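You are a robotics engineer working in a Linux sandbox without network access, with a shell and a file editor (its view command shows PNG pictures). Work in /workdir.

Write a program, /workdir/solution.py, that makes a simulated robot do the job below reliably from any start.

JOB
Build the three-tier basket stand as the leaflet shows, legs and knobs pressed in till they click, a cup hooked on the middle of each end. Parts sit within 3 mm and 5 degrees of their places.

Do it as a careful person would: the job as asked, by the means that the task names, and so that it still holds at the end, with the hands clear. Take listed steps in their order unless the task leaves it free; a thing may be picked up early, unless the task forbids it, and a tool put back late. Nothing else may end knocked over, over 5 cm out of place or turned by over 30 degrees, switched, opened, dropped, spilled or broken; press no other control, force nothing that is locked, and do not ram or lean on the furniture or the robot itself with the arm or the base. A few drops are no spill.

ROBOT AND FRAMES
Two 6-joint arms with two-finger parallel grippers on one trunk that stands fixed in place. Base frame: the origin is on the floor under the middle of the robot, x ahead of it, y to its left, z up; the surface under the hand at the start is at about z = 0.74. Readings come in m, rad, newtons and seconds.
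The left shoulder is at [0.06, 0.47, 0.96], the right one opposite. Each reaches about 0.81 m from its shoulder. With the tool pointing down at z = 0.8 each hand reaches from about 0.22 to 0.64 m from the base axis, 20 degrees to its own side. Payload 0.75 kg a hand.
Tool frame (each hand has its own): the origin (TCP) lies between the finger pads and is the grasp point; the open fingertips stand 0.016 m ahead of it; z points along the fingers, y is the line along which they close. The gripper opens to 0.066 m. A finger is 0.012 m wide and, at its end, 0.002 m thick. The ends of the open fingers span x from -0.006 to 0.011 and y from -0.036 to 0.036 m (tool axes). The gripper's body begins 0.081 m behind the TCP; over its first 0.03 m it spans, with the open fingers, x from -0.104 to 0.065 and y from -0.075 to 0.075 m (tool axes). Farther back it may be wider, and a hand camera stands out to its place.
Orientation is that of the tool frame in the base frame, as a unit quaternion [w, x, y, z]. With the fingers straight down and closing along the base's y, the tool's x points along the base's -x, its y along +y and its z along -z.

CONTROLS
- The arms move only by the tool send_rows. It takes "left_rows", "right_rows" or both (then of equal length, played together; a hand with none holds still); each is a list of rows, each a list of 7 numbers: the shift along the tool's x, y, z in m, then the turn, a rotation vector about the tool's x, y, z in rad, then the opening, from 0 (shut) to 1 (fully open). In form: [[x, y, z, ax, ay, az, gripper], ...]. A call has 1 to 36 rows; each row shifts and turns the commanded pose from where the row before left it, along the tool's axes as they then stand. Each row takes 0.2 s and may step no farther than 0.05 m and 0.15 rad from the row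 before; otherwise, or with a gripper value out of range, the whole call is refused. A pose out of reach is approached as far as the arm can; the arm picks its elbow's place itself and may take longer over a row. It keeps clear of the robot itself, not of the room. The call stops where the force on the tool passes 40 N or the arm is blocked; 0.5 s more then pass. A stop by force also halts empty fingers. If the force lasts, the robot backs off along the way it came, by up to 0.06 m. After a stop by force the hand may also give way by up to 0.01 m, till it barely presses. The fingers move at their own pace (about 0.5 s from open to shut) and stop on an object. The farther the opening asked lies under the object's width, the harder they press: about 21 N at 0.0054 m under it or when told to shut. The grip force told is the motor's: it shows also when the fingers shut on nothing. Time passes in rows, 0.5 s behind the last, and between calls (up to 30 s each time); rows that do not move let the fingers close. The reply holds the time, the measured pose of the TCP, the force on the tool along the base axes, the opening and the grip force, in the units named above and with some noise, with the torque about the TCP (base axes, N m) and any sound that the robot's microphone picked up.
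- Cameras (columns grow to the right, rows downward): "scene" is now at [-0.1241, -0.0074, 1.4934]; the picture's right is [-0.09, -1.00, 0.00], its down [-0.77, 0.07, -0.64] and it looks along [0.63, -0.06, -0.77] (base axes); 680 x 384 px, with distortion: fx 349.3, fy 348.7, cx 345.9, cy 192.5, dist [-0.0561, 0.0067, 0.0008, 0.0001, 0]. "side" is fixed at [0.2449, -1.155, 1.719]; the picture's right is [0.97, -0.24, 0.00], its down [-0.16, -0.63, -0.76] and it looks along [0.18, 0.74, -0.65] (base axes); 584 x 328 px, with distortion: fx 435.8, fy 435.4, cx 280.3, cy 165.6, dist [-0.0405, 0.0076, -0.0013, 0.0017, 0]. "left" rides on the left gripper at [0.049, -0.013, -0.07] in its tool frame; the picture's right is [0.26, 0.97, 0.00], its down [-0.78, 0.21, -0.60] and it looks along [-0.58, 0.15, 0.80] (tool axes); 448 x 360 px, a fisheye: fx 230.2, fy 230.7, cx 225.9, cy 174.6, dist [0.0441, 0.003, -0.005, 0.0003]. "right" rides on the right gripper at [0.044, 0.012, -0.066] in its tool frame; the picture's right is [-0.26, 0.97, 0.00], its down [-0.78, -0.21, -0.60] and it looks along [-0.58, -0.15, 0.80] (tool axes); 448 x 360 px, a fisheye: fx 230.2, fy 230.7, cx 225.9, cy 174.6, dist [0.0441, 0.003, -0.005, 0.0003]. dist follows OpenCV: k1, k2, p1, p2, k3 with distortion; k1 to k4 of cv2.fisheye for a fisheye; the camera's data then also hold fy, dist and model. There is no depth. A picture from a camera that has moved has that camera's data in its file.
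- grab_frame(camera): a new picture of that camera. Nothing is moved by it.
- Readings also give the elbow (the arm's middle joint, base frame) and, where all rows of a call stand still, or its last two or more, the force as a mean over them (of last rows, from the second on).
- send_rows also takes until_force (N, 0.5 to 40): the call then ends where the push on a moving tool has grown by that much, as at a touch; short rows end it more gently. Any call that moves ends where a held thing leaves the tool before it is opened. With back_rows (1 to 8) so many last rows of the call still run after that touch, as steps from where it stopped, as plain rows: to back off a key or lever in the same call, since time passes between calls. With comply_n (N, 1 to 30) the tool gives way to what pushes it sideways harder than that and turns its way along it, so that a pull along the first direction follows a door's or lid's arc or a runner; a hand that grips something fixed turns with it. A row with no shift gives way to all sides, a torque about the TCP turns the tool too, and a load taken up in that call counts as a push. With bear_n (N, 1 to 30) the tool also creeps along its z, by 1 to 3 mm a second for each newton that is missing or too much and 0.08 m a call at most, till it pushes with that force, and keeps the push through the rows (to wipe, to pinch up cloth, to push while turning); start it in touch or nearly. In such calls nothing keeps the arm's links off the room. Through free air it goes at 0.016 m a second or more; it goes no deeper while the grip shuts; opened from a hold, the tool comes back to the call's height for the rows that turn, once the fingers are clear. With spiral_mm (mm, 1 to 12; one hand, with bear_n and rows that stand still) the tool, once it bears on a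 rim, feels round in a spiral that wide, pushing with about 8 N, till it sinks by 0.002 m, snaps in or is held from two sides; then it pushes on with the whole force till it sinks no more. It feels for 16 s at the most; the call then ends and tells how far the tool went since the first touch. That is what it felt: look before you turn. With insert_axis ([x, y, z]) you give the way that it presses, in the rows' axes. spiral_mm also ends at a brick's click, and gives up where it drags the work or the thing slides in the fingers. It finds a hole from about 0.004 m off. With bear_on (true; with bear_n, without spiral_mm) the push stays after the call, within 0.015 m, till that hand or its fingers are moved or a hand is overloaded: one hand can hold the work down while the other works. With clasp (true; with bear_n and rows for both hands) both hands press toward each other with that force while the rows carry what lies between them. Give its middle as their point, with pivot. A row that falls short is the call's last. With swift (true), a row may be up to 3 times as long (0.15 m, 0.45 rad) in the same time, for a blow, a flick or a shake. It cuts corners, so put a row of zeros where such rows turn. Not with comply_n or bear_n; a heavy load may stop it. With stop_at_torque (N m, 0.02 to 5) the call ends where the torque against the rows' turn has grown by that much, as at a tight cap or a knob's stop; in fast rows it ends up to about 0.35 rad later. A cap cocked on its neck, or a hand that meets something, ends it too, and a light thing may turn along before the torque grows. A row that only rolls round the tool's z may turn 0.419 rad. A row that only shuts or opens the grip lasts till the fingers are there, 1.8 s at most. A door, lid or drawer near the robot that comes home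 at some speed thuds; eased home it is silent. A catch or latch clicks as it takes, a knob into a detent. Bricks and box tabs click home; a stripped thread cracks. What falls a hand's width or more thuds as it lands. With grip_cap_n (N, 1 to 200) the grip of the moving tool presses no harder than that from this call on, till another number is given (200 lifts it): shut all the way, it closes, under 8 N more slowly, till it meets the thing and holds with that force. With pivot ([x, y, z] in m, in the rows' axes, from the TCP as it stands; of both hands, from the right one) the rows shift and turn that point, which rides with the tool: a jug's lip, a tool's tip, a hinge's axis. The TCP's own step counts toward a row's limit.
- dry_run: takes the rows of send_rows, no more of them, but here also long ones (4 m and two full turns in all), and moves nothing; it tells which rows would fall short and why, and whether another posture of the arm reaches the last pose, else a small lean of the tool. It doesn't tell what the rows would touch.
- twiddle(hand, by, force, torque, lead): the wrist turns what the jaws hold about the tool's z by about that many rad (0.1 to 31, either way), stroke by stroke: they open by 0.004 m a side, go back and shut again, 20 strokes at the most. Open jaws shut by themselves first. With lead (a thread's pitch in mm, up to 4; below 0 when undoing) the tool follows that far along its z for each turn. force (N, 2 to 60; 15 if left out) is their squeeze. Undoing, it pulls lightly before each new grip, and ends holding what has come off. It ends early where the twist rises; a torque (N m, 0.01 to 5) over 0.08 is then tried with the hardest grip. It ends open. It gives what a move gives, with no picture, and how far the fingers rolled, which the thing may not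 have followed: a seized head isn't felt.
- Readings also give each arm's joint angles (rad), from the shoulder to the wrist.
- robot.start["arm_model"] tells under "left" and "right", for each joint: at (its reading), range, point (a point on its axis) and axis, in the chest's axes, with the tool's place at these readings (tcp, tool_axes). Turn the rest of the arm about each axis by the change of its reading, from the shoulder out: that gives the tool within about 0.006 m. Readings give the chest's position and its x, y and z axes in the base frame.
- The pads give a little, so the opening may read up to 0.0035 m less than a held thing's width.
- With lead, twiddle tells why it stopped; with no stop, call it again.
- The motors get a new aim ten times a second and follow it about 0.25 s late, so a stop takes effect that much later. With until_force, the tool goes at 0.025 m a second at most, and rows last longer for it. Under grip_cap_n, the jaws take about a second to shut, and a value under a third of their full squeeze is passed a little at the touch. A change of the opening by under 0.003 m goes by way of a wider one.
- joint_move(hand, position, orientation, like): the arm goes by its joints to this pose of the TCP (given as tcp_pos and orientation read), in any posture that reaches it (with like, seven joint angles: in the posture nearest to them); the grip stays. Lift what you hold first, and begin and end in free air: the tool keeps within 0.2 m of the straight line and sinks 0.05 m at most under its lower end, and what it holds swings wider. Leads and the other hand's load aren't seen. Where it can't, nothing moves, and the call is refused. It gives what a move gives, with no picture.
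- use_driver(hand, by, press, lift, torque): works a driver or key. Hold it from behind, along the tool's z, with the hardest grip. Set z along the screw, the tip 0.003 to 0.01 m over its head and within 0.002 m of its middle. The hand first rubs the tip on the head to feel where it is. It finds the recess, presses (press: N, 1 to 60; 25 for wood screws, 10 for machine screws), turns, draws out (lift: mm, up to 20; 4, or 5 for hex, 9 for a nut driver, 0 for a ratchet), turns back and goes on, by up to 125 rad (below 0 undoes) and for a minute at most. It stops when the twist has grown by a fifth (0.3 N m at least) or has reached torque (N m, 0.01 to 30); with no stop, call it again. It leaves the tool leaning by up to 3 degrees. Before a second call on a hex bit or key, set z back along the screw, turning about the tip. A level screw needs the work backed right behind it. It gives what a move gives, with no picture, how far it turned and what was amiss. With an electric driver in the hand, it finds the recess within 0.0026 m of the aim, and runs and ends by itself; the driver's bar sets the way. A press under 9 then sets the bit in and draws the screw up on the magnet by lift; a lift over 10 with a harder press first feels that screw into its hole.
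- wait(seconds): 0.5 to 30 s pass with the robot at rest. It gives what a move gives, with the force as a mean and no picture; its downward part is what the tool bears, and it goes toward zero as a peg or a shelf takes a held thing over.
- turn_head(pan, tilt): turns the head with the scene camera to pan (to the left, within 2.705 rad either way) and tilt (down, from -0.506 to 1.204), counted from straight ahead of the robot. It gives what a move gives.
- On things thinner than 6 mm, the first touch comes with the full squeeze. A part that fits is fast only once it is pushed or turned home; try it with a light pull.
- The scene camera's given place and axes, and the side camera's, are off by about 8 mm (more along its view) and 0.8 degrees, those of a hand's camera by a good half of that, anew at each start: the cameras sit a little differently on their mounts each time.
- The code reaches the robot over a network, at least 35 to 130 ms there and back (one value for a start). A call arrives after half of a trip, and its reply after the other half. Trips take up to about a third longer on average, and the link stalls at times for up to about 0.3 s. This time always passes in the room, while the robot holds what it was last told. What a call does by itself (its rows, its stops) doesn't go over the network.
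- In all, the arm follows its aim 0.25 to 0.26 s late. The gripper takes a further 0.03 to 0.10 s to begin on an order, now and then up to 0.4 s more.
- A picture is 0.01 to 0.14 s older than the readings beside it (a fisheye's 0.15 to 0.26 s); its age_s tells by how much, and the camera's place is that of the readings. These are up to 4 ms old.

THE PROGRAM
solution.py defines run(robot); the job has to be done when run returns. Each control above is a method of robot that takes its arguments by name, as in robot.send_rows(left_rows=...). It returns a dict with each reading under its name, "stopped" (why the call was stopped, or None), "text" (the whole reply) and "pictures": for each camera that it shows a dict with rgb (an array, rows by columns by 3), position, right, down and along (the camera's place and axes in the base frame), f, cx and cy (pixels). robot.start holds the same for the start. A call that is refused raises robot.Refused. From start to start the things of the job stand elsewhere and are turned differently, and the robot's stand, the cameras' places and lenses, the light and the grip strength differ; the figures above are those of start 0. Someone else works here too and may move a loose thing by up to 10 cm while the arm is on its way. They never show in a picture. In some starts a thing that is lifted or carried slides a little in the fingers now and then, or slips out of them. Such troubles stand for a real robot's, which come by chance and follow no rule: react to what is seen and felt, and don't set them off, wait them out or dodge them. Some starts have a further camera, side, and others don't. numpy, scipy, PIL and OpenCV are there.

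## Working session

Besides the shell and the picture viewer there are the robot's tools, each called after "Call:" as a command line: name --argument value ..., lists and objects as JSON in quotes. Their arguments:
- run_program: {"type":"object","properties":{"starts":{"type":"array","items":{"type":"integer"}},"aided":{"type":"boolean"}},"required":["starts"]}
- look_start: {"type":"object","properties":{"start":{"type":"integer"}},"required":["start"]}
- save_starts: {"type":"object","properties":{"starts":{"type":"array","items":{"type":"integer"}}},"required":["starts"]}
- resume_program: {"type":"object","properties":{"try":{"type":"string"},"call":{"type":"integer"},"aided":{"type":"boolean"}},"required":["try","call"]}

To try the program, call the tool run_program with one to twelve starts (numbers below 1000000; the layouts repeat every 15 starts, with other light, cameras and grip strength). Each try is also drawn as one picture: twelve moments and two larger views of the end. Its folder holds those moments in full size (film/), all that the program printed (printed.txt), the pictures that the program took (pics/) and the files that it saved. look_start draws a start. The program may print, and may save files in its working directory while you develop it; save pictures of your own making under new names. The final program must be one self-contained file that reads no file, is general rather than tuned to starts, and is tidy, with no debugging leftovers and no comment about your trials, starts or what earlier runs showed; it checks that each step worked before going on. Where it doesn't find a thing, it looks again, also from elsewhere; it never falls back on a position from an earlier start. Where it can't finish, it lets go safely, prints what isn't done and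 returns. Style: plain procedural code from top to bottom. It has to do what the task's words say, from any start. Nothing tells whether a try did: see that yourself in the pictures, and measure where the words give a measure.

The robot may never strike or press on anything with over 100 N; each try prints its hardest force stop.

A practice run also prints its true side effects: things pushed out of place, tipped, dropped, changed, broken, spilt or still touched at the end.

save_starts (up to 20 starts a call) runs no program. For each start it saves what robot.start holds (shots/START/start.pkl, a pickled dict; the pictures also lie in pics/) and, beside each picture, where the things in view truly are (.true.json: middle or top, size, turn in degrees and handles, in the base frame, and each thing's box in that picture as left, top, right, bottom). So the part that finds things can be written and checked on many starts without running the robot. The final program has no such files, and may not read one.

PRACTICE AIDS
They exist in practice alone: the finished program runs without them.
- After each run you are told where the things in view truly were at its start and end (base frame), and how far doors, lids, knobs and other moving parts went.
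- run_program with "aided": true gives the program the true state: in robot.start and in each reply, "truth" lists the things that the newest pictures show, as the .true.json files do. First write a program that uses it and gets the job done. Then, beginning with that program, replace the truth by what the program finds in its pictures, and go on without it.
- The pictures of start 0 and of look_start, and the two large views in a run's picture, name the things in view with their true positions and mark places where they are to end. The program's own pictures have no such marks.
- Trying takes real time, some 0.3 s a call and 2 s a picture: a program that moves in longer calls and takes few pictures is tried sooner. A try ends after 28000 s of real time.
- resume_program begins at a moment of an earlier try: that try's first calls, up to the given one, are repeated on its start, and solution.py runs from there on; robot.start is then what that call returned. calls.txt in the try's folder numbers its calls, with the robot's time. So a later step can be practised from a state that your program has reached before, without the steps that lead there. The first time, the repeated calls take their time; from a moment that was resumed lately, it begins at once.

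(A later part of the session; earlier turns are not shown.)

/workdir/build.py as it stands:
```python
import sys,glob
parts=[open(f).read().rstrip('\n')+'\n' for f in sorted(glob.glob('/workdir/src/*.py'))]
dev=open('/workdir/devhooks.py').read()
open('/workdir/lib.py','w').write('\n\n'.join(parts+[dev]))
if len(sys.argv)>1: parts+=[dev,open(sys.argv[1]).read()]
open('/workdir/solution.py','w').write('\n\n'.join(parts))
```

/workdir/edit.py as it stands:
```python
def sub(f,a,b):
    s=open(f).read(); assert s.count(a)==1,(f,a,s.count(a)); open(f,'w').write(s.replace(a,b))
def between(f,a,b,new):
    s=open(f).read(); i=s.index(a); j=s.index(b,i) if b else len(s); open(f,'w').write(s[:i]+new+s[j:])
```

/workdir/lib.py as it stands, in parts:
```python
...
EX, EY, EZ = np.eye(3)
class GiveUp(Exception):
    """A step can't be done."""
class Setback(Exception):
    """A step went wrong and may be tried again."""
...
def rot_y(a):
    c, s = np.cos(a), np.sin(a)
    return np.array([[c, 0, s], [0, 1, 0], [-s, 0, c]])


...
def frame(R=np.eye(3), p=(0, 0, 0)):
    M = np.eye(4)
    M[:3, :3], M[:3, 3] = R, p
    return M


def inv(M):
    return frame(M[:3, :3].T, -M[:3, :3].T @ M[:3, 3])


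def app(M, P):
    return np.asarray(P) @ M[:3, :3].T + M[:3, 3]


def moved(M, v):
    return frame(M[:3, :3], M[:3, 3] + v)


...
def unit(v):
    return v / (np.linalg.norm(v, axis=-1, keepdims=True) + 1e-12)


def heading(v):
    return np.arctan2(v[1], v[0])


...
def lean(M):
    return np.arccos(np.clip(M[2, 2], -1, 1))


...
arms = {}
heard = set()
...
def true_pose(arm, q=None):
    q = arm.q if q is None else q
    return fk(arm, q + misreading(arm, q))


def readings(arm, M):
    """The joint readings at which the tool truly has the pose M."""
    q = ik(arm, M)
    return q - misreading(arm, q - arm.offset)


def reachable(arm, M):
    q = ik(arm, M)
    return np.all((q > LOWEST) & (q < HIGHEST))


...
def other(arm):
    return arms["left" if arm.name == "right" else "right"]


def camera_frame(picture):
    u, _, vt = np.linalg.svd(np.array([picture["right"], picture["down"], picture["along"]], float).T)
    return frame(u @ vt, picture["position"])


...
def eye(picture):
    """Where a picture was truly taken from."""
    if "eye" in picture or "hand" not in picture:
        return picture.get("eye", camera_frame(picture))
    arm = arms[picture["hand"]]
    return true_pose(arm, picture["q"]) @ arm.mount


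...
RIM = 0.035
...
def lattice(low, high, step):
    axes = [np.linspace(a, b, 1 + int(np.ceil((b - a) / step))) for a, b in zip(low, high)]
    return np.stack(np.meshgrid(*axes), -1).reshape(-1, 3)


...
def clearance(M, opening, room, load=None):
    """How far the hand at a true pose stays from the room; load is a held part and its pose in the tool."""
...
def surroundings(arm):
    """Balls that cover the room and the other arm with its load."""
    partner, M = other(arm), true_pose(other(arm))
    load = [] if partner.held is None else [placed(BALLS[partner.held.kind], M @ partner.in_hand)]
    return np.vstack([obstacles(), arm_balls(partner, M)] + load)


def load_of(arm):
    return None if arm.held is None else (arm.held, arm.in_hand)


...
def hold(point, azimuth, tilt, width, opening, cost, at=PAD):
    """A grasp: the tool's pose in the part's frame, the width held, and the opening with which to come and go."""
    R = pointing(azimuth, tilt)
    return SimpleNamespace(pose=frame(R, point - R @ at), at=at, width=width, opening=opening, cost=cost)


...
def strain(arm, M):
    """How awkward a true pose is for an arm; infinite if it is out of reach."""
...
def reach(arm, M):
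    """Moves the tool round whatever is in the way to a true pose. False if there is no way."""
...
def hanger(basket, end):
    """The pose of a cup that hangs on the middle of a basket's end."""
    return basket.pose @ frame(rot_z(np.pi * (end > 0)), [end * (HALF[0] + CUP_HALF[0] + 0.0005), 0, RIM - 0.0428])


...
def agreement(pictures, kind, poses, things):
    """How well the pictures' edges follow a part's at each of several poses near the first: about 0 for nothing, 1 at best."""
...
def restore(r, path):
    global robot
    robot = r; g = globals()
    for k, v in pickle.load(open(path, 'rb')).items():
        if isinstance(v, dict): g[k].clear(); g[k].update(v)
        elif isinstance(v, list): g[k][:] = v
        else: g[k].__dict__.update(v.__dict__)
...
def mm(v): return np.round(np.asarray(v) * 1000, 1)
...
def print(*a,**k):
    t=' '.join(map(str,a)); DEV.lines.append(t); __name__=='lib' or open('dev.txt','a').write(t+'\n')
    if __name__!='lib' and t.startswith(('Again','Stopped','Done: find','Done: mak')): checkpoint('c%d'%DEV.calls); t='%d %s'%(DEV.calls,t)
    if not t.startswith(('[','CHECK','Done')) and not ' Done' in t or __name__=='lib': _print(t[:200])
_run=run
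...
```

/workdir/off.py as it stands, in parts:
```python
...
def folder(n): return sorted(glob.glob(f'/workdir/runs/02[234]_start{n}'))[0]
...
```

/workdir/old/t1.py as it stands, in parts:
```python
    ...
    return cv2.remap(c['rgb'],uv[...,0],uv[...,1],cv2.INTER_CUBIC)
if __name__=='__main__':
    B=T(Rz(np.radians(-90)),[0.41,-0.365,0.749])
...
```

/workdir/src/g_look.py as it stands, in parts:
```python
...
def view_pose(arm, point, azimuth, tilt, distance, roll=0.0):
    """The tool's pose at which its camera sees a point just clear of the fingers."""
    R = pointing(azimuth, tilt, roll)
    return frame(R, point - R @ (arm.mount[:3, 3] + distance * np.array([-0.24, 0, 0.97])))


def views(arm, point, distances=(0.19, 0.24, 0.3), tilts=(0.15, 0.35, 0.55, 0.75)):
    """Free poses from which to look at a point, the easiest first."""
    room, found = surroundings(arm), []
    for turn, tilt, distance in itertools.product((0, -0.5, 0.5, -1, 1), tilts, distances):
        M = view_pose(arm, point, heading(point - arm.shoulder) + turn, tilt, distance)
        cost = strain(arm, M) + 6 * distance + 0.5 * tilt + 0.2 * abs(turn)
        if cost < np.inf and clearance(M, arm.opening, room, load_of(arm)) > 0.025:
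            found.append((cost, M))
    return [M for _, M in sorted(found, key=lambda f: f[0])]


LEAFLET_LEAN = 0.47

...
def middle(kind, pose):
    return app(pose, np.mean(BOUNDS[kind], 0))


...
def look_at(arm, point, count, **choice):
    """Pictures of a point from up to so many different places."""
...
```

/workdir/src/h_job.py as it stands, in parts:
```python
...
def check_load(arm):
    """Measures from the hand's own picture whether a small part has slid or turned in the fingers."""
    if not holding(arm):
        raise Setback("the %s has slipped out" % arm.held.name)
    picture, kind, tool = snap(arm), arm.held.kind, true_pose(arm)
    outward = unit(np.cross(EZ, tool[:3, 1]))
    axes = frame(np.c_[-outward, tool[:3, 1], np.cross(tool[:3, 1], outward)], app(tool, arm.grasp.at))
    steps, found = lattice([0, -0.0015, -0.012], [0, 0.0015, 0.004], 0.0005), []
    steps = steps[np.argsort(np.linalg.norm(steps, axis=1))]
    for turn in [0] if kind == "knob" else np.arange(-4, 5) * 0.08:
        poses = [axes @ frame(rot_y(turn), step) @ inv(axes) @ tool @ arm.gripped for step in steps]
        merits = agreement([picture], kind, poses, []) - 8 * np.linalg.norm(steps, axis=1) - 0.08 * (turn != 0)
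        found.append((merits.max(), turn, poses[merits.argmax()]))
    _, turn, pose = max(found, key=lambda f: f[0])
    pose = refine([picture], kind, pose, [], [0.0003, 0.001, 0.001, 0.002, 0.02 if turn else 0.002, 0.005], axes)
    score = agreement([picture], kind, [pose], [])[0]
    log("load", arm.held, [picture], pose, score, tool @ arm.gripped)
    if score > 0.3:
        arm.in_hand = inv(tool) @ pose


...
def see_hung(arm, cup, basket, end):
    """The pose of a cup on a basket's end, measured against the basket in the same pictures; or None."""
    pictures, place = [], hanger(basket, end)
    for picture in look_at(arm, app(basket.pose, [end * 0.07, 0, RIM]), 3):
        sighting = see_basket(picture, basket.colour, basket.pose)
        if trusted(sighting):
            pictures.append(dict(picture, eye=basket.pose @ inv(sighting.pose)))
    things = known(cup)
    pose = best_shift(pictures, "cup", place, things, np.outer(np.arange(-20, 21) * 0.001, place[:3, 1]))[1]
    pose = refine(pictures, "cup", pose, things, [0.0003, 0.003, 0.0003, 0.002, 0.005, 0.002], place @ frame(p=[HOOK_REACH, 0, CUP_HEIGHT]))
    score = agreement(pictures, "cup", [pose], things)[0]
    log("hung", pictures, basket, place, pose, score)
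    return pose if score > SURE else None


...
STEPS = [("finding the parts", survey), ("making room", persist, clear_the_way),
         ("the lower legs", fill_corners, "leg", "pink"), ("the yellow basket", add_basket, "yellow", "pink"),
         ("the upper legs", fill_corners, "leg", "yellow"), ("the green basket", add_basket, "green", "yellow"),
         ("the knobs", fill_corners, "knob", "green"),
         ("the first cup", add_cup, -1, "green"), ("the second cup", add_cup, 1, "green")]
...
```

View /workdir/tmp/a.png

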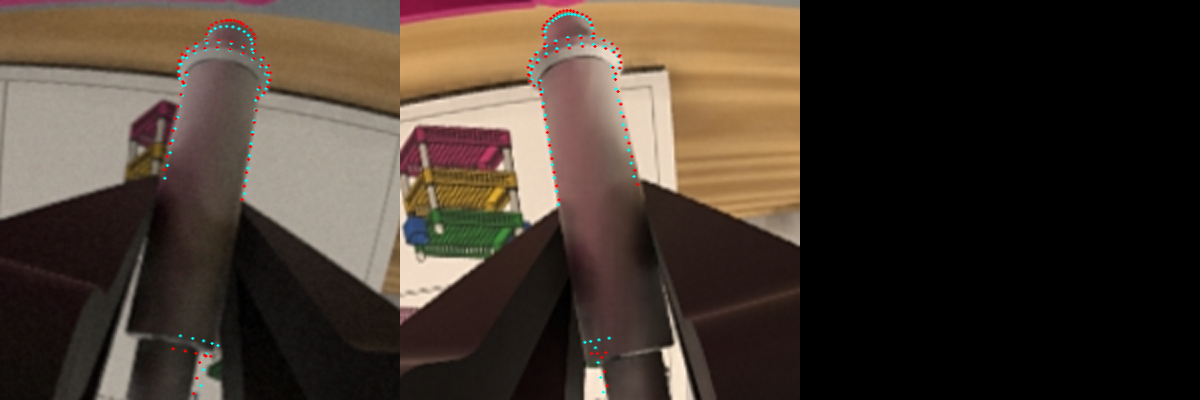

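```bash
cd /workdir; python3 - <<'E'
from edit import *
f='src/h_job.py'
sub(f,'''    steps, found = lattice([0, -0.0015, -0.012], [0, 0.0015, 0.004], 0.0005), []
    steps = steps[np.argsort(np.linalg.norm(steps, axis=1))]
    for turn in [0] if kind == "knob" else np.arange(-4, 5) * 0.08:
        poses = [axes @ frame(rot_y(turn), step) @ inv(axes) @ tool @ arm.gripped for step in steps]
        merits = agreement([picture], kind, poses, []) - 8 * np.linalg.norm(steps, axis=1) - 0.08 * (turn != 0)
        found.append((merits.max(), turn, poses[merits.argmax()]))
''','''    steps, found = lattice([-0.001, -0.0015, -0.012], [0.001, 0.0015, 0.004], 0.0005) * [2, 1, 1], []
    oddness = np.linalg.norm(steps * [16, 8, 8], axis=1)
    steps, oddness = steps[oddness.argsort()] @ axes[:3, :3].T, np.sort(oddness)
    for turn in [0] if kind == "knob" else np.arange(-4, 5) * 0.08:
        turned = axes @ frame(rot_y(turn)) @ inv(axes) @ tool @ arm.gripped
        merits = agreement([picture], kind, [moved(turned, step) for step in steps], []) - oddness - 0.08 * (turn != 0)
        found.append((merits.max(), turn, moved(turned, steps[merits.argmax()])))
''')
sub(f,'''[0.0003, 0.001, 0.001, 0.002, 0.02 if turn else 0.002, 0.005]''','''[0.0002, 0.001, 0.001, 0.002, 0.02 if turn else 0.002, 0.005]''')
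sub(f,'''    for picture in look_at(arm, app(basket.pose, [end * 0.07, 0, RIM]), 3):''','''    for picture in look_at(arm, app(basket.pose, [end * 0.08, 0, RIM]), 3, square_to=place[:3, 1]):''')
sub(f,'''[0.0003, 0.003, 0.0003, 0.002, 0.005, 0.002]''','''[0.0005, 0.003, 0.001, 0.002, 0.005, 0.002]''')
f='src/g_look.py'
between(f,'def views(','LEAFLET_LEAN','''def views(arm, point, distances=(0.19, 0.24, 0.3), square_to=np.zeros(3)):
    """Free poses from which to look at a point, best of all square to a direction; the easiest first."""
    room, found = surroundings(arm), []
    for turn, tilt, distance in itertools.product((0, -0.5, 0.5, -1, 1), (0.15, 0.35, 0.55, 0.75), distances):
        M = view_pose(arm, point, heading(point - arm.shoulder) + turn, tilt, distance)
        slant = abs(unit(point - (M @ arm.mount)[:3, 3]) @ square_to)
        cost = strain(arm, M) + 6 * distance + 0.5 * tilt + 0.2 * abs(turn) + 3 * slant
        if cost < np.inf and clearance(M, arm.opening, room, load_of(arm)) > 0.025:
            found.append((cost, M))
    return [M for _, M in sorted(found, key=lambda f: f[0])]


''')
E
python3 build.py; cat > t_dry.py <<'E'
# dry planning of the whole job, no robot
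import sys,time
from off import *
L=lib
def follow(arm,path,speed=0,free=True): arm.q=np.array(path[-1])
def set_grip(arm,o): arm.opening=o if o else arm.want
def look(arm,point,**k):
    for M in views(arm,point,**k):
        if reach(arm,M): return True
    raise Setback('no view')
def sight(arm,b,guess,point=None):
    look(arm,middle('basket',guess) if point is None else point); return SimpleNamespace(picture=dict(eye=np.eye(4)),pose=guess,cov=np.eye(6)*1e-8,count=[99,1,9])
_grip=L.grip
def grip(part,hold,planned): hold.arm.want=hold.grasp.width; _grip(part,hold,planned)
def press(*a): heard.add('snap')
def see_hung(arm,cup,b,end): look(arm,app(b.pose,[end*.08,0,RIM]),square_to=hanger(b,end)[:3,1]); return hanger(b,end)
out=[]
def log(w,*a):
    if w=='plan': out.append('%s:%s'%(a[0].kind[0],'-' if a[1] is None else '%s%.1f/%.1f'%(a[1].arm.name[0].upper(),a[1].cost,np.pi-lean(a[1].grasp.pose))))
    if w=='relay': out.append('>%s%.1f%s'%(a[1].arm.name[0].upper(),a[1].cost,(a[2][:3,3]*100).round().astype(int)))
for k,v in dict(follow=follow,set_grip=set_grip,sight=sight,grip=grip,press=press,see_hung=see_hung,log=log,snap=lambda a:None,relocate=lambda *a:True,check_load=lambda a:None,relax=lambda a:None,see_basket=lambda *a:None,print=lambda t:t.startswith('Done') or out.append('\n   '+t+'\n')).items(): setattr(L,k,v)
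L.begin=lambda r:None; del STEPS[0]
def dry(n,change=None):
    restore(None,folder(n)+'/ck_parts.pkl'); out.clear(); t=time.time()
    for a in arms.values(): a.held=None
    if change: change()
    L._run(SimpleNamespace(Refused=KeyError)); print(n,'%.0fs'%(time.time()-t),' '.join(out),flush=True)
if __name__=='__main__':
    for n in map(int,sys.argv[1:]): dry(n)
E
python3 t_dry.py 9 0 1 2 3 4 5 6 > tmp/s1.txt 2>&1 & python3 t_dry.py 7 8 10 11 12 13 14 > tmp/s2.txt 2>&1; wait; cat tmp/s1.txt tmp/s2.txt | cut -c1-420
```

```text
Traceback (most recent call last):
  File "/workdir/t_dry.py", line 29, in <module>
    for n in map(int,sys.argv[1:]): dry(n)
                                    ~~~^^^
  File "/workdir/t_dry.py", line 27, in dry
    L._run(SimpleNamespace(Refused=KeyError)); print(n,'%.0fs'%(time.time()-t),' '.join(out),flush=True)
    ~~~~~~^^^^^^^^^^^^^^^^^^^^^^^^^^^^^^^^^^^
  File "/workdir/lib.py", line 1946, in run
    step(*details)
    ~~~~^^^^^^^^^^
  File "/workdir/lib.py", line 1891, in fill_corners
    persist(fill_corner, kind, baskets[colour])
    ~~~~~~~^^^^^^^^^^^^^^^^^^^^^^^^^^^^^^^^^^^^
  File "/workdir/lib.py", line 1868, in persist
    return step(*details)
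  File "/workdir/lib.py", line 1886, in fill_corner
    press_in(fetch(nearest_part(kind, places), places[0]), basket, corners[0])
             ~~~~~^^^^^^^^^^^^^^^^^^^^^^^^^^^^^^^^^^^^^^^
  File "/workdir/lib.py", line 1717, in fetch
    take(part, direct[0])
    ~~~~^^^^^^^^^^^^^^^^^
  File "/workdir/lib.py", line 1602, in take
    grip(part, hold, planned)
    ~~~~^^^^^^^^^^^^^^^^^^^^^
  File "/workdir/t_dry.py", line 14, in grip
    def grip(part,hold,planned): hold.arm.want=hold.grasp.width; _grip(part,hold,planned)
                                                                 ~~~~~^^^^^^^^^^^^^^^^^^^
  File "/workdir/lib.py", line 1577, in grip
    if not advance(arm, goal, 0.008, 0.005) and not advance(arm, goal, 0.011, 0.007):
           ~~~~~~~^^^^^^^^^^^^^^^^^^^^^^^^^
  File "/workdir/lib.py", line 310, in advance
    learn_play(arm, arm.q - before)
    ~~~~~~~~~~^^^^^^^^^^^^^^^^^^^^^
  File "/workdir/lib.py", line 215, in learn_play
    middle, band = play(arm, arm.q)
                   ~~~~^^^^^^^^^^^^
  File "/workdir/lib.py", line 204, in play
    arm.drag + [0.004, 0.0035, 0.003, 0.0015, 0.001, 0.003] + np.abs(load) * [0, 0.00075, 0.0005, 0, 0, 0])
    ^^^^^^^^
AttributeError: 'types.SimpleNamespace' object has no attribute 'drag'
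Traceback (most recent call last):
  File "/workdir/t_dry.py", line 29, in <module>
    for n in map(int,sys.argv[1:]): dry(n)
                                    ~~~^^^
  File "/workdir/t_dry.py", line 27, in dry
    L._run(SimpleNamespace(Refused=KeyError)); print(n,'%.0fs'%(time.time()-t),' '.join(out),flush=True)
    ~~~~~~^^^^^^^^^^^^^^^^^^^^^^^^^^^^^^^^^^^
  File "/workdir/lib.py", line 1946, in run
    step(*details)
    ~~~~^^^^^^^^^^
  File "/workdir/lib.py", line 1891, in fill_corners
    persist(fill_corner, kind, baskets[colour])
    ~~~~~~~^^^^^^^^^^^^^^^^^^^^^^^^^^^^^^^^^^^^
  File "/workdir/lib.py", line 1868, in persist
    return step(*details)
  File "/workdir/lib.py", line 1886, in fill_corner
    press_in(fetch(nearest_part(kind, places), places[0]), basket, corners[0])
             ~~~~~^^^^^^^^^^^^^^^^^^^^^^^^^^^^^^^^^^^^^^^
  File "/workdir/lib.py", line 1717, in fetch
    take(part, direct[0])
    ~~~~^^^^^^^^^^^^^^^^^
  File "/workdir/lib.py", line 1602, in take
    grip(part, hold, planned)
    ~~~~^^^^^^^^^^^^^^^^^^^^^
  File "/workdir/t_dry.py", line 14, in grip
    def grip(part,hold,planned): hold.arm.want=hold.grasp.width; _grip(part,hold,planned)
                                                                 ~~~~~^^^^^^^^^^^^^^^^^^^
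  File "/workdir/lib.py", line 1577, in grip
    if not advance(arm, goal, 0.008, 0.005) and not advance(arm, goal, 0.011, 0.007):
           ~~~~~~~^^^^^^^^^^^^^^^^^^^^^^^^^
  File "/workdir/lib.py", line 310, in advance
    learn_play(arm, arm.q - before)
    ~~~~~~~~~~^^^^^^^^^^^^^^^^^^^^^
  File "/workdir/lib.py", line 215, in learn_play
    middle, band = play(arm, arm.q)
                   ~~~~^^^^^^^^^^^^
  File "/workdir/lib.py", line 204, in play
    arm.drag + [0.004, 0.0035, 0.003, 0.0015, 0.001, 0.003] + np.abs(load) * [0, 0.00075, 0.0005, 0, 0, 0])
    ^^^^^^^^
AttributeError: 'types.SimpleNamespace' object has no attribute 'drag'
```

```bash
cd /workdir; sed -i 's/dict(follow=follow,/dict(learn_play=lambda *a:None,follow=follow,/' t_dry.py; python3 t_dry.py 9 0 1 2 3 4 5 6 > tmp/s1.txt 2>&1 & python3 t_dry.py 7 8 10 11 12 13 14 > tmp/s2.txt 2>&1; wait; cat tmp/s1.txt tmp/s2.txt | cut -c1-420 | tail -70
```

```text
9 3s l:R0.6/0.2 
   Stopped, since 'right'. Not done: the lower legs, the yellow basket, the upper legs, the green basket, the knobs, the first cup, the second cup.

0 5s >R1.2[35  8 75] l:R0.5/0.2 
   Stopped, since 'right'. Not done: the lower legs, the yellow basket, the upper legs, the green basket, the knobs, the first cup, the second cup.

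1 3s l:R0.4/0.4 
   Stopped, since 'right'. Not done: the lower legs, the yellow basket, the upper legs, the green basket, the knobs, the first cup, the second cup.

2 3s l:R0.5/0.2 
   Stopped, since 'right'. Not done: the lower legs, the yellow basket, the upper legs, the green basket, the knobs, the first cup, the second cup.

3 5s >R1.8[ 35 -19  75] l:R0.4/0.5 
   Stopped, since 'right'. Not done: the lower legs, the yellow basket, the upper legs, the green basket, the knobs, the first cup, the second cup.

4 3s l:R0.4/0.3 
   Stopped, since 'right'. Not done: the lower legs, the yellow basket, the upper legs, the green basket, the knobs, the first cup, the second cup.

5 2s l:R0.8/0.3 
   Stopped, since 'right'. Not done: the lower legs, the yellow basket, the upper legs, the green basket, the knobs, the first cup, the second cup.

6 3s l:R0.4/0.4 
   Stopped, since 'right'. Not done: the lower legs, the yellow basket, the upper legs, the green basket, the knobs, the first cup, the second cup.

7 3s l:R0.6/0.5 
   Stopped, since 'right'. Not done: the lower legs, the yellow basket, the upper legs, the green basket, the knobs, the first cup, the second cup.

8 3s l:R0.4/0.3 
   Stopped, since 'right'. Not done: the lower legs, the yellow basket, the upper legs, the green basket, the knobs, the first cup, the second cup.

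10 3s l:R0.4/0.4 
   Stopped, since 'right'. Not done: the lower legs, the yellow basket, the upper legs, the green basket, the knobs, the first cup, the second cup.

11 3s l:R0.5/0.2 
   Stopped, since 'right'. Not done: the lower legs, the yellow basket, the upper legs, the green basket, the knobs, the first cup, the second cup.

12 3s l:R0.4/0.4 
   Stopped, since 'right'. Not done: the lower legs, the yellow basket, the upper legs, the green basket, the knobs, the first cup, the second cup.

13 3s l:R0.4/0.4 
   Stopped, since 'right'. Not done: the lower legs, the yellow basket, the upper legs, the green basket, the knobs, the first cup, the second cup.

14 7s >R0.8[ 56 -55  74] l:R0.4/0.4 
   Stopped, since 'right'. Not done: the lower legs, the yellow basket, the upper legs, the green basket, the knobs, the first cup, the second cup.
```

```bash
cd /workdir; python3 - <<'E'
from edit import *
between('src/c_vision.py','''    if "eye" in picture or''','''    arm = arms[picture["hand"]]''','''    if "eye" in picture:
        return picture["eye"]
    if "hand" not in picture:
        return camera_frame(picture)
''')
E
python3 build.py; sed -i 's/Refused=KeyError/Refused=OSError/' t_dry.py; python3 t_dry.py 9 0 1 2 3 4 5 6 > tmp/s1.txt 2>&1 & python3 t_dry.py 7 8 10 11 12 13 14 > tmp/s2.txt 2>&1; wait; cat tmp/s1.txt tmp/s2.txt | cut -c1-420 | tail -70
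```

```text
Traceback (most recent call last):
  File "/workdir/t_dry.py", line 29, in <module>
    for n in map(int,sys.argv[1:]): dry(n)
                                    ~~~^^^
  File "/workdir/t_dry.py", line 27, in dry
    L._run(SimpleNamespace(Refused=OSError)); print(n,'%.0fs'%(time.time()-t),' '.join(out),flush=True)
    ~~~~~~^^^^^^^^^^^^^^^^^^^^^^^^^^^^^^^^^^
  File "/workdir/lib.py", line 1948, in run
    step(*details)
    ~~~~^^^^^^^^^^
  File "/workdir/lib.py", line 1897, in add_basket
    persist(lambda: stack(fetch(baskets[colour], moved(baskets[lower].pose, TIER * EZ)), baskets[lower]))
    ~~~~~~~^^^^^^^^^^^^^^^^^^^^^^^^^^^^^^^^^^^^^^^^^^^^^^^^^^^^^^^^^^^^^^^^^^^^^^^^^^^^^^^^^^^^^^^^^^^^^^
  File "/workdir/lib.py", line 1869, in persist
    recover()
    ~~~~~~~^^
  File "/workdir/lib.py", line 1854, in recover
    part.pose = find_basket(part.colour, bench.top)
                ~~~~~~~~~~~^^^^^^^^^^^^^^^^^^^^^^^^
  File "/workdir/lib.py", line 1254, in find_basket
    note(robot.turn_head(pan=pan, tilt=0.88))
         ^^^^^^^^^^^^^^^
AttributeError: 'NoneType' object has no attribute 'turn_head'
7 21s l:R0.6/0.5 l:L0.9/0.5 l:R0.5/0.2 l:L0.5/0.2 b:L0.5/0.4 l:R0.2/0.5 l:L0.5/0.5 l:R0.2/0.4 l:L0.2/0.4 b:R0.6/0.4 k:L1.6/0.8 k:R3.2/1.0 k:L0.7/0.4 k:R0.6/0.4 c:L0.8/0.4 c:R0.6/0.2
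Traceback (most recent call last):
  File "/workdir/t_dry.py", line 29, in <module>
    for n in map(int,sys.argv[1:]): dry(n)
                                    ~~~^^^
  File "/workdir/t_dry.py", line 27, in dry
    L._run(SimpleNamespace(Refused=OSError)); print(n,'%.0fs'%(time.time()-t),' '.join(out),flush=True)
    ~~~~~~^^^^^^^^^^^^^^^^^^^^^^^^^^^^^^^^^^
  File "/workdir/lib.py", line 1948, in run
    step(*details)
    ~~~~^^^^^^^^^^
  File "/workdir/lib.py", line 1897, in add_basket
    persist(lambda: stack(fetch(baskets[colour], moved(baskets[lower].pose, TIER * EZ)), baskets[lower]))
    ~~~~~~~^^^^^^^^^^^^^^^^^^^^^^^^^^^^^^^^^^^^^^^^^^^^^^^^^^^^^^^^^^^^^^^^^^^^^^^^^^^^^^^^^^^^^^^^^^^^^^
  File "/workdir/lib.py", line 1869, in persist
    recover()
    ~~~~~~~^^
  File "/workdir/lib.py", line 1854, in recover
    part.pose = find_basket(part.colour, bench.top)
                ~~~~~~~~~~~^^^^^^^^^^^^^^^^^^^^^^^^
  File "/workdir/lib.py", line 1254, in find_basket
    note(robot.turn_head(pan=pan, tilt=0.88))
         ^^^^^^^^^^^^^^^
AttributeError: 'NoneType' object has no attribute 'turn_head'
```

```bash
cd /workdir; python3 - <<'E'
from edit import *
sub('t_dry.py',"def dry(n,change=None):","def nofind(*a): raise GiveUp('find_basket')\nL.find_basket=nofind\ndef dry(n,change=None):")
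E
python3 t_dry.py 9 0 1 2 3 4 5 6 > tmp/s1.txt 2>&1 & python3 t_dry.py 7 8 10 11 12 13 14 > tmp/s2.txt 2>&1; wait; cat tmp/s1.txt tmp/s2.txt | grep -v '^$' | uniq | cut -c1-320 | tail -70
```

```text
   Again, since the right hand finds no free way.
 k:R0.5/0.4 
   Again, since the right hand finds no free way.
 k:R0.5/0.4 
   Again, since the right hand finds no free way.
 k:R0.5/0.4 
   Again, since the right hand finds no free way.
 k:R0.5/0.4 
   Again, since the right hand finds no free way.
 k:R0.5/0.4 
   Again, since the right hand finds no free way.
 k:R0.5/0.4 
   Again, since the right hand finds no free way.
 k:R0.5/0.4 
   Again, since the right hand finds no free way.
 k:R0.5/0.4 
   Again, since the right hand finds no free way.
 k:R0.5/0.4 
   Again, since the right hand finds no free way.
 k:R0.5/0.4 
   Again, since the right hand finds no free way.
 k:R0.5/0.4 
   Again, since the right hand finds no free way.
 
   Stopped, since it went wrong too often. Not done: the knobs, the first cup, the second cup.
4 7s l:R0.4/0.3 l:R0.3/0.5 l:R0.5/0.2 l:L1.2/0.4 b:R0.5/0.4 
   Again, since no view.
 
   Again, since no view.
 
   Again, since no view.
 
   Stopped, since find_basket. Not done: the yellow basket, the upper legs, the green basket, the knobs, the first cup, the second cup.
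5 21s l:R0.8/0.3 l:L0.8/0.5 l:R0.3/0.4 l:L0.5/0.2 b:L0.7/0.0 l:L0.2/0.5 l:R0.2/0.5 l:L0.2/0.4 l:R0.2/0.4 b:R0.6/0.4 k:L1.2/0.8 k:R1.2/0.8 k:L0.7/0.4 k:R0.7/0.4 c:- >L0.9[56 43 74] c:L0.6/0.4 c:R0.6/0.4
6 22s l:R0.4/0.4 l:L1.0/0.3 l:R0.4/0.2 l:L0.5/0.2 b:L0.6/0.4 l:L0.3/0.5 l:R0.3/0.5 l:L0.2/0.4 l:R0.3/0.4 b:R0.4/0.0 k:R0.6/0.3 k:L0.8/0.5 k:R0.6/0.0 k:L1.6/0.9 c:R0.5/0.0 c:L0.8/0.4
7 20s l:R0.6/0.5 l:L0.9/0.5 l:R0.5/0.2 l:L0.5/0.2 b:L0.5/0.4 l:R0.2/0.5 l:L0.5/0.5 l:R0.2/0.4 l:L0.2/0.4 b:R0.6/0.4 k:L1.6/0.8 k:R3.2/1.0 k:L0.7/0.4 k:R0.6/0.4 c:L0.8/0.4 c:R0.6/0.2
8 8s l:R0.4/0.3 l:R0.3/0.5 l:R0.5/0.2 l:L1.4/0.4 b:R1.0/0.4 
   Again, since no view.
 
   Again, since no view.
 
   Again, since no view.
 
   Stopped, since find_basket. Not done: the yellow basket, the upper legs, the green basket, the knobs, the first cup, the second cup.
10 13s l:R0.4/0.4 l:R1.7/0.8 l:R0.5/0.2 l:L1.4/0.3 b:L1.3/0.6 l:L1.1/0.7 l:R0.3/0.5 l:L0.1/0.5 l:R0.2/0.4 b:R0.3/0.0 
   Again, since no view.
 
   Again, since no view.
 
   Again, since no view.
 
   Stopped, since find_basket. Not done: the green basket, the knobs, the first cup, the second cup.
11 7s l:R0.5/0.2 l:R1.5/0.8 l:R0.3/0.3 l:L1.4/0.3 b:R0.9/0.4 
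   Again, since no view.
 
   Again, since no view.
 
   Again, since no view.
 
   Stopped, since find_basket. Not done: the yellow basket, the upper legs, the green basket, the knobs, the first cup, the second cup.
12 7s l:R0.4/0.4 l:R1.5/0.8 l:R0.5/0.2 l:L1.2/0.3 b:R0.9/0.4 
   Again, since no view.
 
   Again, since no view.
 
   Again, since no view.
 
   Stopped, since find_basket. Not done: the yellow basket, the upper legs, the green basket, the knobs, the first cup, the second cup.
13 21s l:R0.4/0.4 l:L0.8/0.3 l:R0.4/0.2 l:L0.5/0.2 b:L0.6/0.4 l:L0.5/0.4 l:R0.3/0.5 l:L0.2/0.4 l:R0.3/0.4 b:R0.3/0.2 k:L1.3/0.8 k:R0.9/0.3 k:R0.7/0.4 k:R0.7/0.0 c:L1.9/0.6 c:R1.4/0.2
14 23s >R0.8[ 56 -55  74] l:R0.4/0.4 l:R1.5/0.8 l:R0.5/0.2 l:L1.3/0.4 b:L1.2/0.6 l:L0.9/0.7 l:R0.3/0.5 l:L0.1/0.5 l:R0.2/0.4 b:R0.3/0.0 k:L1.2/0.8 k:R0.6/0.3 k:R0.6/0.4 k:R0.7/0.0 c:L2.3/0.6 c:R0.7/0.4
```

```bash
cd /workdir; cat tmp/s1.txt | grep -v '^ *$' | grep -v "^ k:R0.5/0.4" | uniq | cut -c1-320 | head -24; cat > t9.py <<'E'
from t_dry import *
import t_dry
def look(arm,point,**k):
    V=views(arm,point,**k)
    for M in V:
        if reach(arm,M): return True
    print('no view',arm.name,mm(point),len(V),'other',mm(true_pose(other(arm))[:3,3]),other(arm).q.round(1)); room=surroundings(arm)
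    for turn,tilt,d in itertools.product((0,-.5,.5),(.35,.55,.75,.95,1.15),(.24,.3,.36)):
        M=view_pose(arm,point,heading(point-arm.shoulder)+turn,tilt,d); s=strain(arm,M)
        if s<9: print(turn,tilt,d,'%.1f'%s,mm(clearance(M,arm.opening,room)),end=' | ')
    raise GiveUp('x')
t_dry.look=look
dry(4); dry(11); dry(9)
E
python3 t9.py
```

```text
9 15s l:R0.6/0.2 l:R1.7/0.8 l:R0.3/0.4 l:L3.2/0.9 b:- >L0.4[31  0 88] l:R0.3/0.4 l:- >L2.3[41 -8 75] l:R0.6/0.7 l:R0.2/0.4 l:L0.8/0.7 b:R0.3/0.0 
   Again, since no view.
   Stopped, since find_basket. Not done: the green basket, the knobs, the first cup, the second cup.
0 23s >R1.2[35  8 75] l:R0.5/0.2 l:R1.5/0.7 l:R0.3/0.3 l:L1.2/0.4 b:L1.4/0.6 l:L0.8/0.7 l:R0.2/0.5 l:L0.1/0.5 l:R0.2/0.4 b:R0.3/0.0 k:L1.3/0.8 k:R1.4/0.8 k:R0.5/0.4 k:R0.6/0.3 c:- >L0.6[54 36 74] c:L1.4/0.8 c:R0.5/0.0
1 7s l:R0.4/0.4 l:R1.5/0.8 l:R0.5/0.2 l:L1.3/0.3 b:R1.0/0.4 
   Again, since no view.
   Stopped, since find_basket. Not done: the yellow basket, the upper legs, the green basket, the knobs, the first cup, the second cup.
2 6s l:R0.5/0.2 l:R1.7/0.8 l:R0.3/0.3 l:L1.6/0.4 b:R0.6/0.4 
   Again, since no view.
   Stopped, since find_basket. Not done: the yellow basket, the upper legs, the green basket, the knobs, the first cup, the second cup.
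3 29s >R1.8[ 35 -19  75] l:R0.4/0.5 l:L1.6/0.7 l:R0.5/0.2 l:L0.7/0.3 b:L0.9/0.4 l:L0.5/0.6 l:R0.3/0.4 l:L0.2/0.5 l:R0.2/0.4 b:R0.3/0.2 k:L1.4/0.7 k:R0.8/0.4 k:L1.2/0.4 k:R0.5/0.4 
   Again, since the right hand finds no free way.
   Stopped, since it went wrong too often. Not done: the knobs, the first cup, the second cup.
4 7s l:R0.4/0.3 l:R0.3/0.5 l:R0.5/0.2 l:L1.2/0.4 b:R0.5/0.4 
   Again, since no view.
   Stopped, since find_basket. Not done: the yellow basket, the upper legs, the green basket, the knobs, the first cup, the second cup.
5 21s l:R0.8/0.3 l:L0.8/0.5 l:R0.3/0.4 l:L0.5/0.2 b:L0.7/0.0 l:L0.2/0.5 l:R0.2/0.5 l:L0.2/0.4 l:R0.2/0.4 b:R0.6/0.4 k:L1.2/0.8 k:R1.2/0.8 k:L0.7/0.4 k:R0.7/0.4 c:- >L0.9[56 43 74] c:L0.6/0.4 c:R0.6/0.4
6 22s l:R0.4/0.4 l:L1.0/0.3 l:R0.4/0.2 l:L0.5/0.2 b:L0.6/0.4 l:L0.3/0.5 l:R0.3/0.5 l:L0.2/0.4 l:R0.3/0.4 b:R0.4/0.0 k:R0.6/0.3 k:L0.8/0.5 k:R0.6/0.0 k:L1.6/0.9 c:R0.5/0.0 c:L0.8/0.4
no view left [ 455.5 -155.7  767.2] 0 other [294.  101.4 805.8] [ 1.1  0.9  1.1  0.2  0.9 -0.6]
0 0.35 0.36 0.3 -5.4 | 0 0.55 0.24 0.1 -22.3 | 0 0.55 0.3 0.0 -56.7 | 0 0.55 0.36 0.0 -28.7 | 0 0.75 0.24 0.4 -51.6 | 0 0.75 0.3 0.6 -69.4 | 0 0.75 0.36 0.5 -47.4 | -0.5 0.55 0.24 0.6 -11.5 | -0.5 0.55 0.3 0.1 12.9 | -0.5 0.55 0.36 0.1 7.6 | -0.5 0.75 0.24 0.2 -11.5 | -0.5 0.75 0.3 0.2 -17.4 | -0.5 0.75 0.36 0.2 -15.3 | -0.5 0.95 0.24 0.6 -12.4 | -0.5 0.95 0.3 0.6 -18.4 | -0.5 0.95 0.36 0.5 -17.4 | -0.5 1.15 0.24 1.1 -16.7 | -0.5 1.15 0.3 1.1 -18.4 | -0.5 1.15 0.36 1.0 -18.4 | 0.5 0.55 0.24 0.2 -55.6 | 0.5 0.55 0.3 0.1 -70.5 | 0.5 0.55 0.36 0.1 -56.8 | 0.5 0.75 0.24 0.2 -76.7 | 0.5 0.75 0.3 0.2 -64.0 | 0.5 0.75 0.36 0.2 -53.8 | 0.5 0.95 0.24 0.6 -53.6 | 0.5 0.95 0.3 0.6 -68.3 | 0.5 0.95 0.36 0.6 -43.1 | 0.5 1.15 0.24 1.3 -57.6 | 0.5 1.15 0.3 1.2 -47.1 | 0.5 1.15 0.36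 1.2 -27.1 | 4 7s l:R0.4/0.3 l:R0.3/0.5 l:R0.5/0.2 l:L1.2/0.4 b:R0.5/0.4 
   Stopped, since x. Not done: the yellow basket, the upper legs, the green basket, the knobs, the first cup, the second cup.

no view left [ 502.3 -108.9  768.1] 0 other [343.2  99.9 806.7] [ 1.1  1.   0.9  0.2  0.9 -0.7]
0 0.35 0.3 0.3 -32.2 | 0 0.35 0.36 0.1 5.0 | 0 0.55 0.24 0.0 -48.7 | 0 0.55 0.3 0.0 -49.0 | 0 0.55 0.36 0.0 -26.2 | 0 0.75 0.24 0.6 -69.8 | 0 0.75 0.3 0.7 -53.9 | 0 0.75 0.36 0.6 -33.8 | -0.5 0.55 0.24 0.2 -13.1 | -0.5 0.55 0.3 0.1 -25.1 | -0.5 0.55 0.36 0.1 13.1 | -0.5 0.75 0.24 0.2 -32.4 | -0.5 0.75 0.3 0.2 -36.7 | -0.5 0.75 0.36 0.2 4.8 | -0.5 0.95 0.24 0.6 -37.8 | -0.5 0.95 0.3 0.6 -36.7 | -0.5 0.95 0.36 0.6 3.1 | -0.5 1.15 0.24 1.2 -36.8 | -0.5 1.15 0.3 1.1 -37.0 | -0.5 1.15 0.36 1.0 -7.6 | 0.5 0.55 0.24 0.1 -63.8 | 0.5 0.55 0.3 0.1 -73.6 | 0.5 0.55 0.36 0.1 -44.1 | 0.5 0.75 0.24 0.2 -71.8 | 0.5 0.75 0.3 0.2 -70.9 | 0.5 0.75 0.36 0.2 -30.0 | 0.5 0.95 0.24 0.6 -64.8 | 0.5 0.95 0.3 0.6 -54.6 | 0.5 0.95 0.36 0.6 -33.5 | 0.5 1.15 0.24 1.4 -63.9 | 0.5 1.15 0.3 1.3 -48.4 | 0.5 1.15 0.36 1.2 -15.6 | 11 6s l:R0.5/0.2 l:R1.5/0.8 l:R0.3/0.3 l:L1.4/0.3 b:R0.9/0.4 
   Stopped, since x. Not done: the yellow basket, the upper legs, the green basket, the knobs, the first cup, the second cup.

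no view left [ 554.6 -165.3  994.7] 0 other [ 486.  -161.9 1004.2] [ 0.6  0.6  0.8  0.1  1.7 -0.9]
0 0.75 0.3 0.8 3.2 | 0 0.75 0.36 0.1 29.2 | 0 0.95 0.24 0.0 -18.2 | 0 0.95 0.3 0.0 14.1 | 0 0.95 0.36 0.0 47.5 | -0.5 0.95 0.3 0.5 45.4 | -0.5 0.95 0.36 0.2 93.2 | -0.5 1.15 0.24 0.4 26.9 | -0.5 1.15 0.3 0.4 59.8 | -0.5 1.15 0.36 0.4 112.6 | 0.5 0.95 0.3 0.2 -6.4 | 0.5 0.95 0.36 0.2 42.0 | 0.5 1.15 0.24 0.4 -16.8 | 0.5 1.15 0.3 0.4 16.0 | 0.5 1.15 0.36 0.5 53.4 | 9 16s l:R0.6/0.2 l:R1.7/0.8 l:R0.3/0.4 l:L3.2/0.9 b:- >L0.4[31  0 88] l:R0.3/0.4 l:- >L2.3[41 -8 75] l:R0.6/0.7 l:R0.2/0.4 l:L0.8/0.7 b:R0.3/0.0 
   Stopped, since x. Not done: the green basket, the knobs, the first cup, the second cup.
```

```bash
cd /workdir; cat > t9.py <<'E'
from t_dry import *
import t_dry,traceback
def travel(arm,M):
    if not reach(arm,M):
        goal=readings(arm,M); room=surroundings(arm); print([f.name for f in traceback.extract_stack()[-4:]])
        print(arm.name,'from',mm(true_pose(arm)[:3,3]),arm.q.round(2).tolist(),'to',mm(M[:3,3]),goal.round(2).tolist(),reachable(arm,M),arm.held,mm(clearance(M,arm.opening,room,load_of(arm))),mm(clearance(true_pose(arm),arm.opening,room,load_of(arm))))
        for up in (0,.04,.09,.15,.23,.3): print([(reachable(arm,moved(M,up*EZ+b*unit((arm.shoulder-M[:3,3])*[1,1,0]))),float(mm(clearance(moved(M,up*EZ+b*unit((arm.shoulder-M[:3,3])*[1,1,0])),arm.opening,room,load_of(arm))))) for b in (0,.05,.12,.2)])
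        raise GiveUp('x')
L.travel=travel
dry(3)
E
python3 t9.py | sed 's/np\.//g'
```

```text
['take', 'grip', 'grip', 'travel']
right from [ 330. -450. 1050.] [0.07, -0.31, 1.93, 0.02, 1.5, -0.27] to [321.6  48.7 825.6] [1.11, 0.69, 1.38, -0.02, 0.66, 0.04] True None 20.3 286.1
[(True_, 20.3), (True_, 20.8), (True_, 44.0), (True_, 67.9)]
[(True_, 20.3), (True_, 19.8), (True_, 40.8), (True_, 63.6)]
[(True_, 22.6), (True_, 41.3), (True_, 58.1), (True_, 74.5)]
[(True_, 66.7), (True_, 77.2), (True_, 91.2), (True_, 107.5)]
[(True_, 100.3), (True_, 105.2), (True_, 125.7), (True_, 155.2)]
[(False_, 123.3), (True_, 159.1), (True_, 193.6), (True_, 367.9)]
3 20s >R1.8[ 35 -19  75] l:R0.4/0.5 l:L1.6/0.7 l:R0.5/0.2 l:L0.7/0.3 b:L0.9/0.4 l:L0.5/0.6 l:R0.3/0.4 l:L0.2/0.5 l:R0.2/0.4 b:R0.3/0.2 k:L1.4/0.7 k:R0.8/0.4 k:L1.2/0.4 k:R0.5/0.4 
   Stopped, since x. Not done: the knobs, the first cup, the second cup.
```

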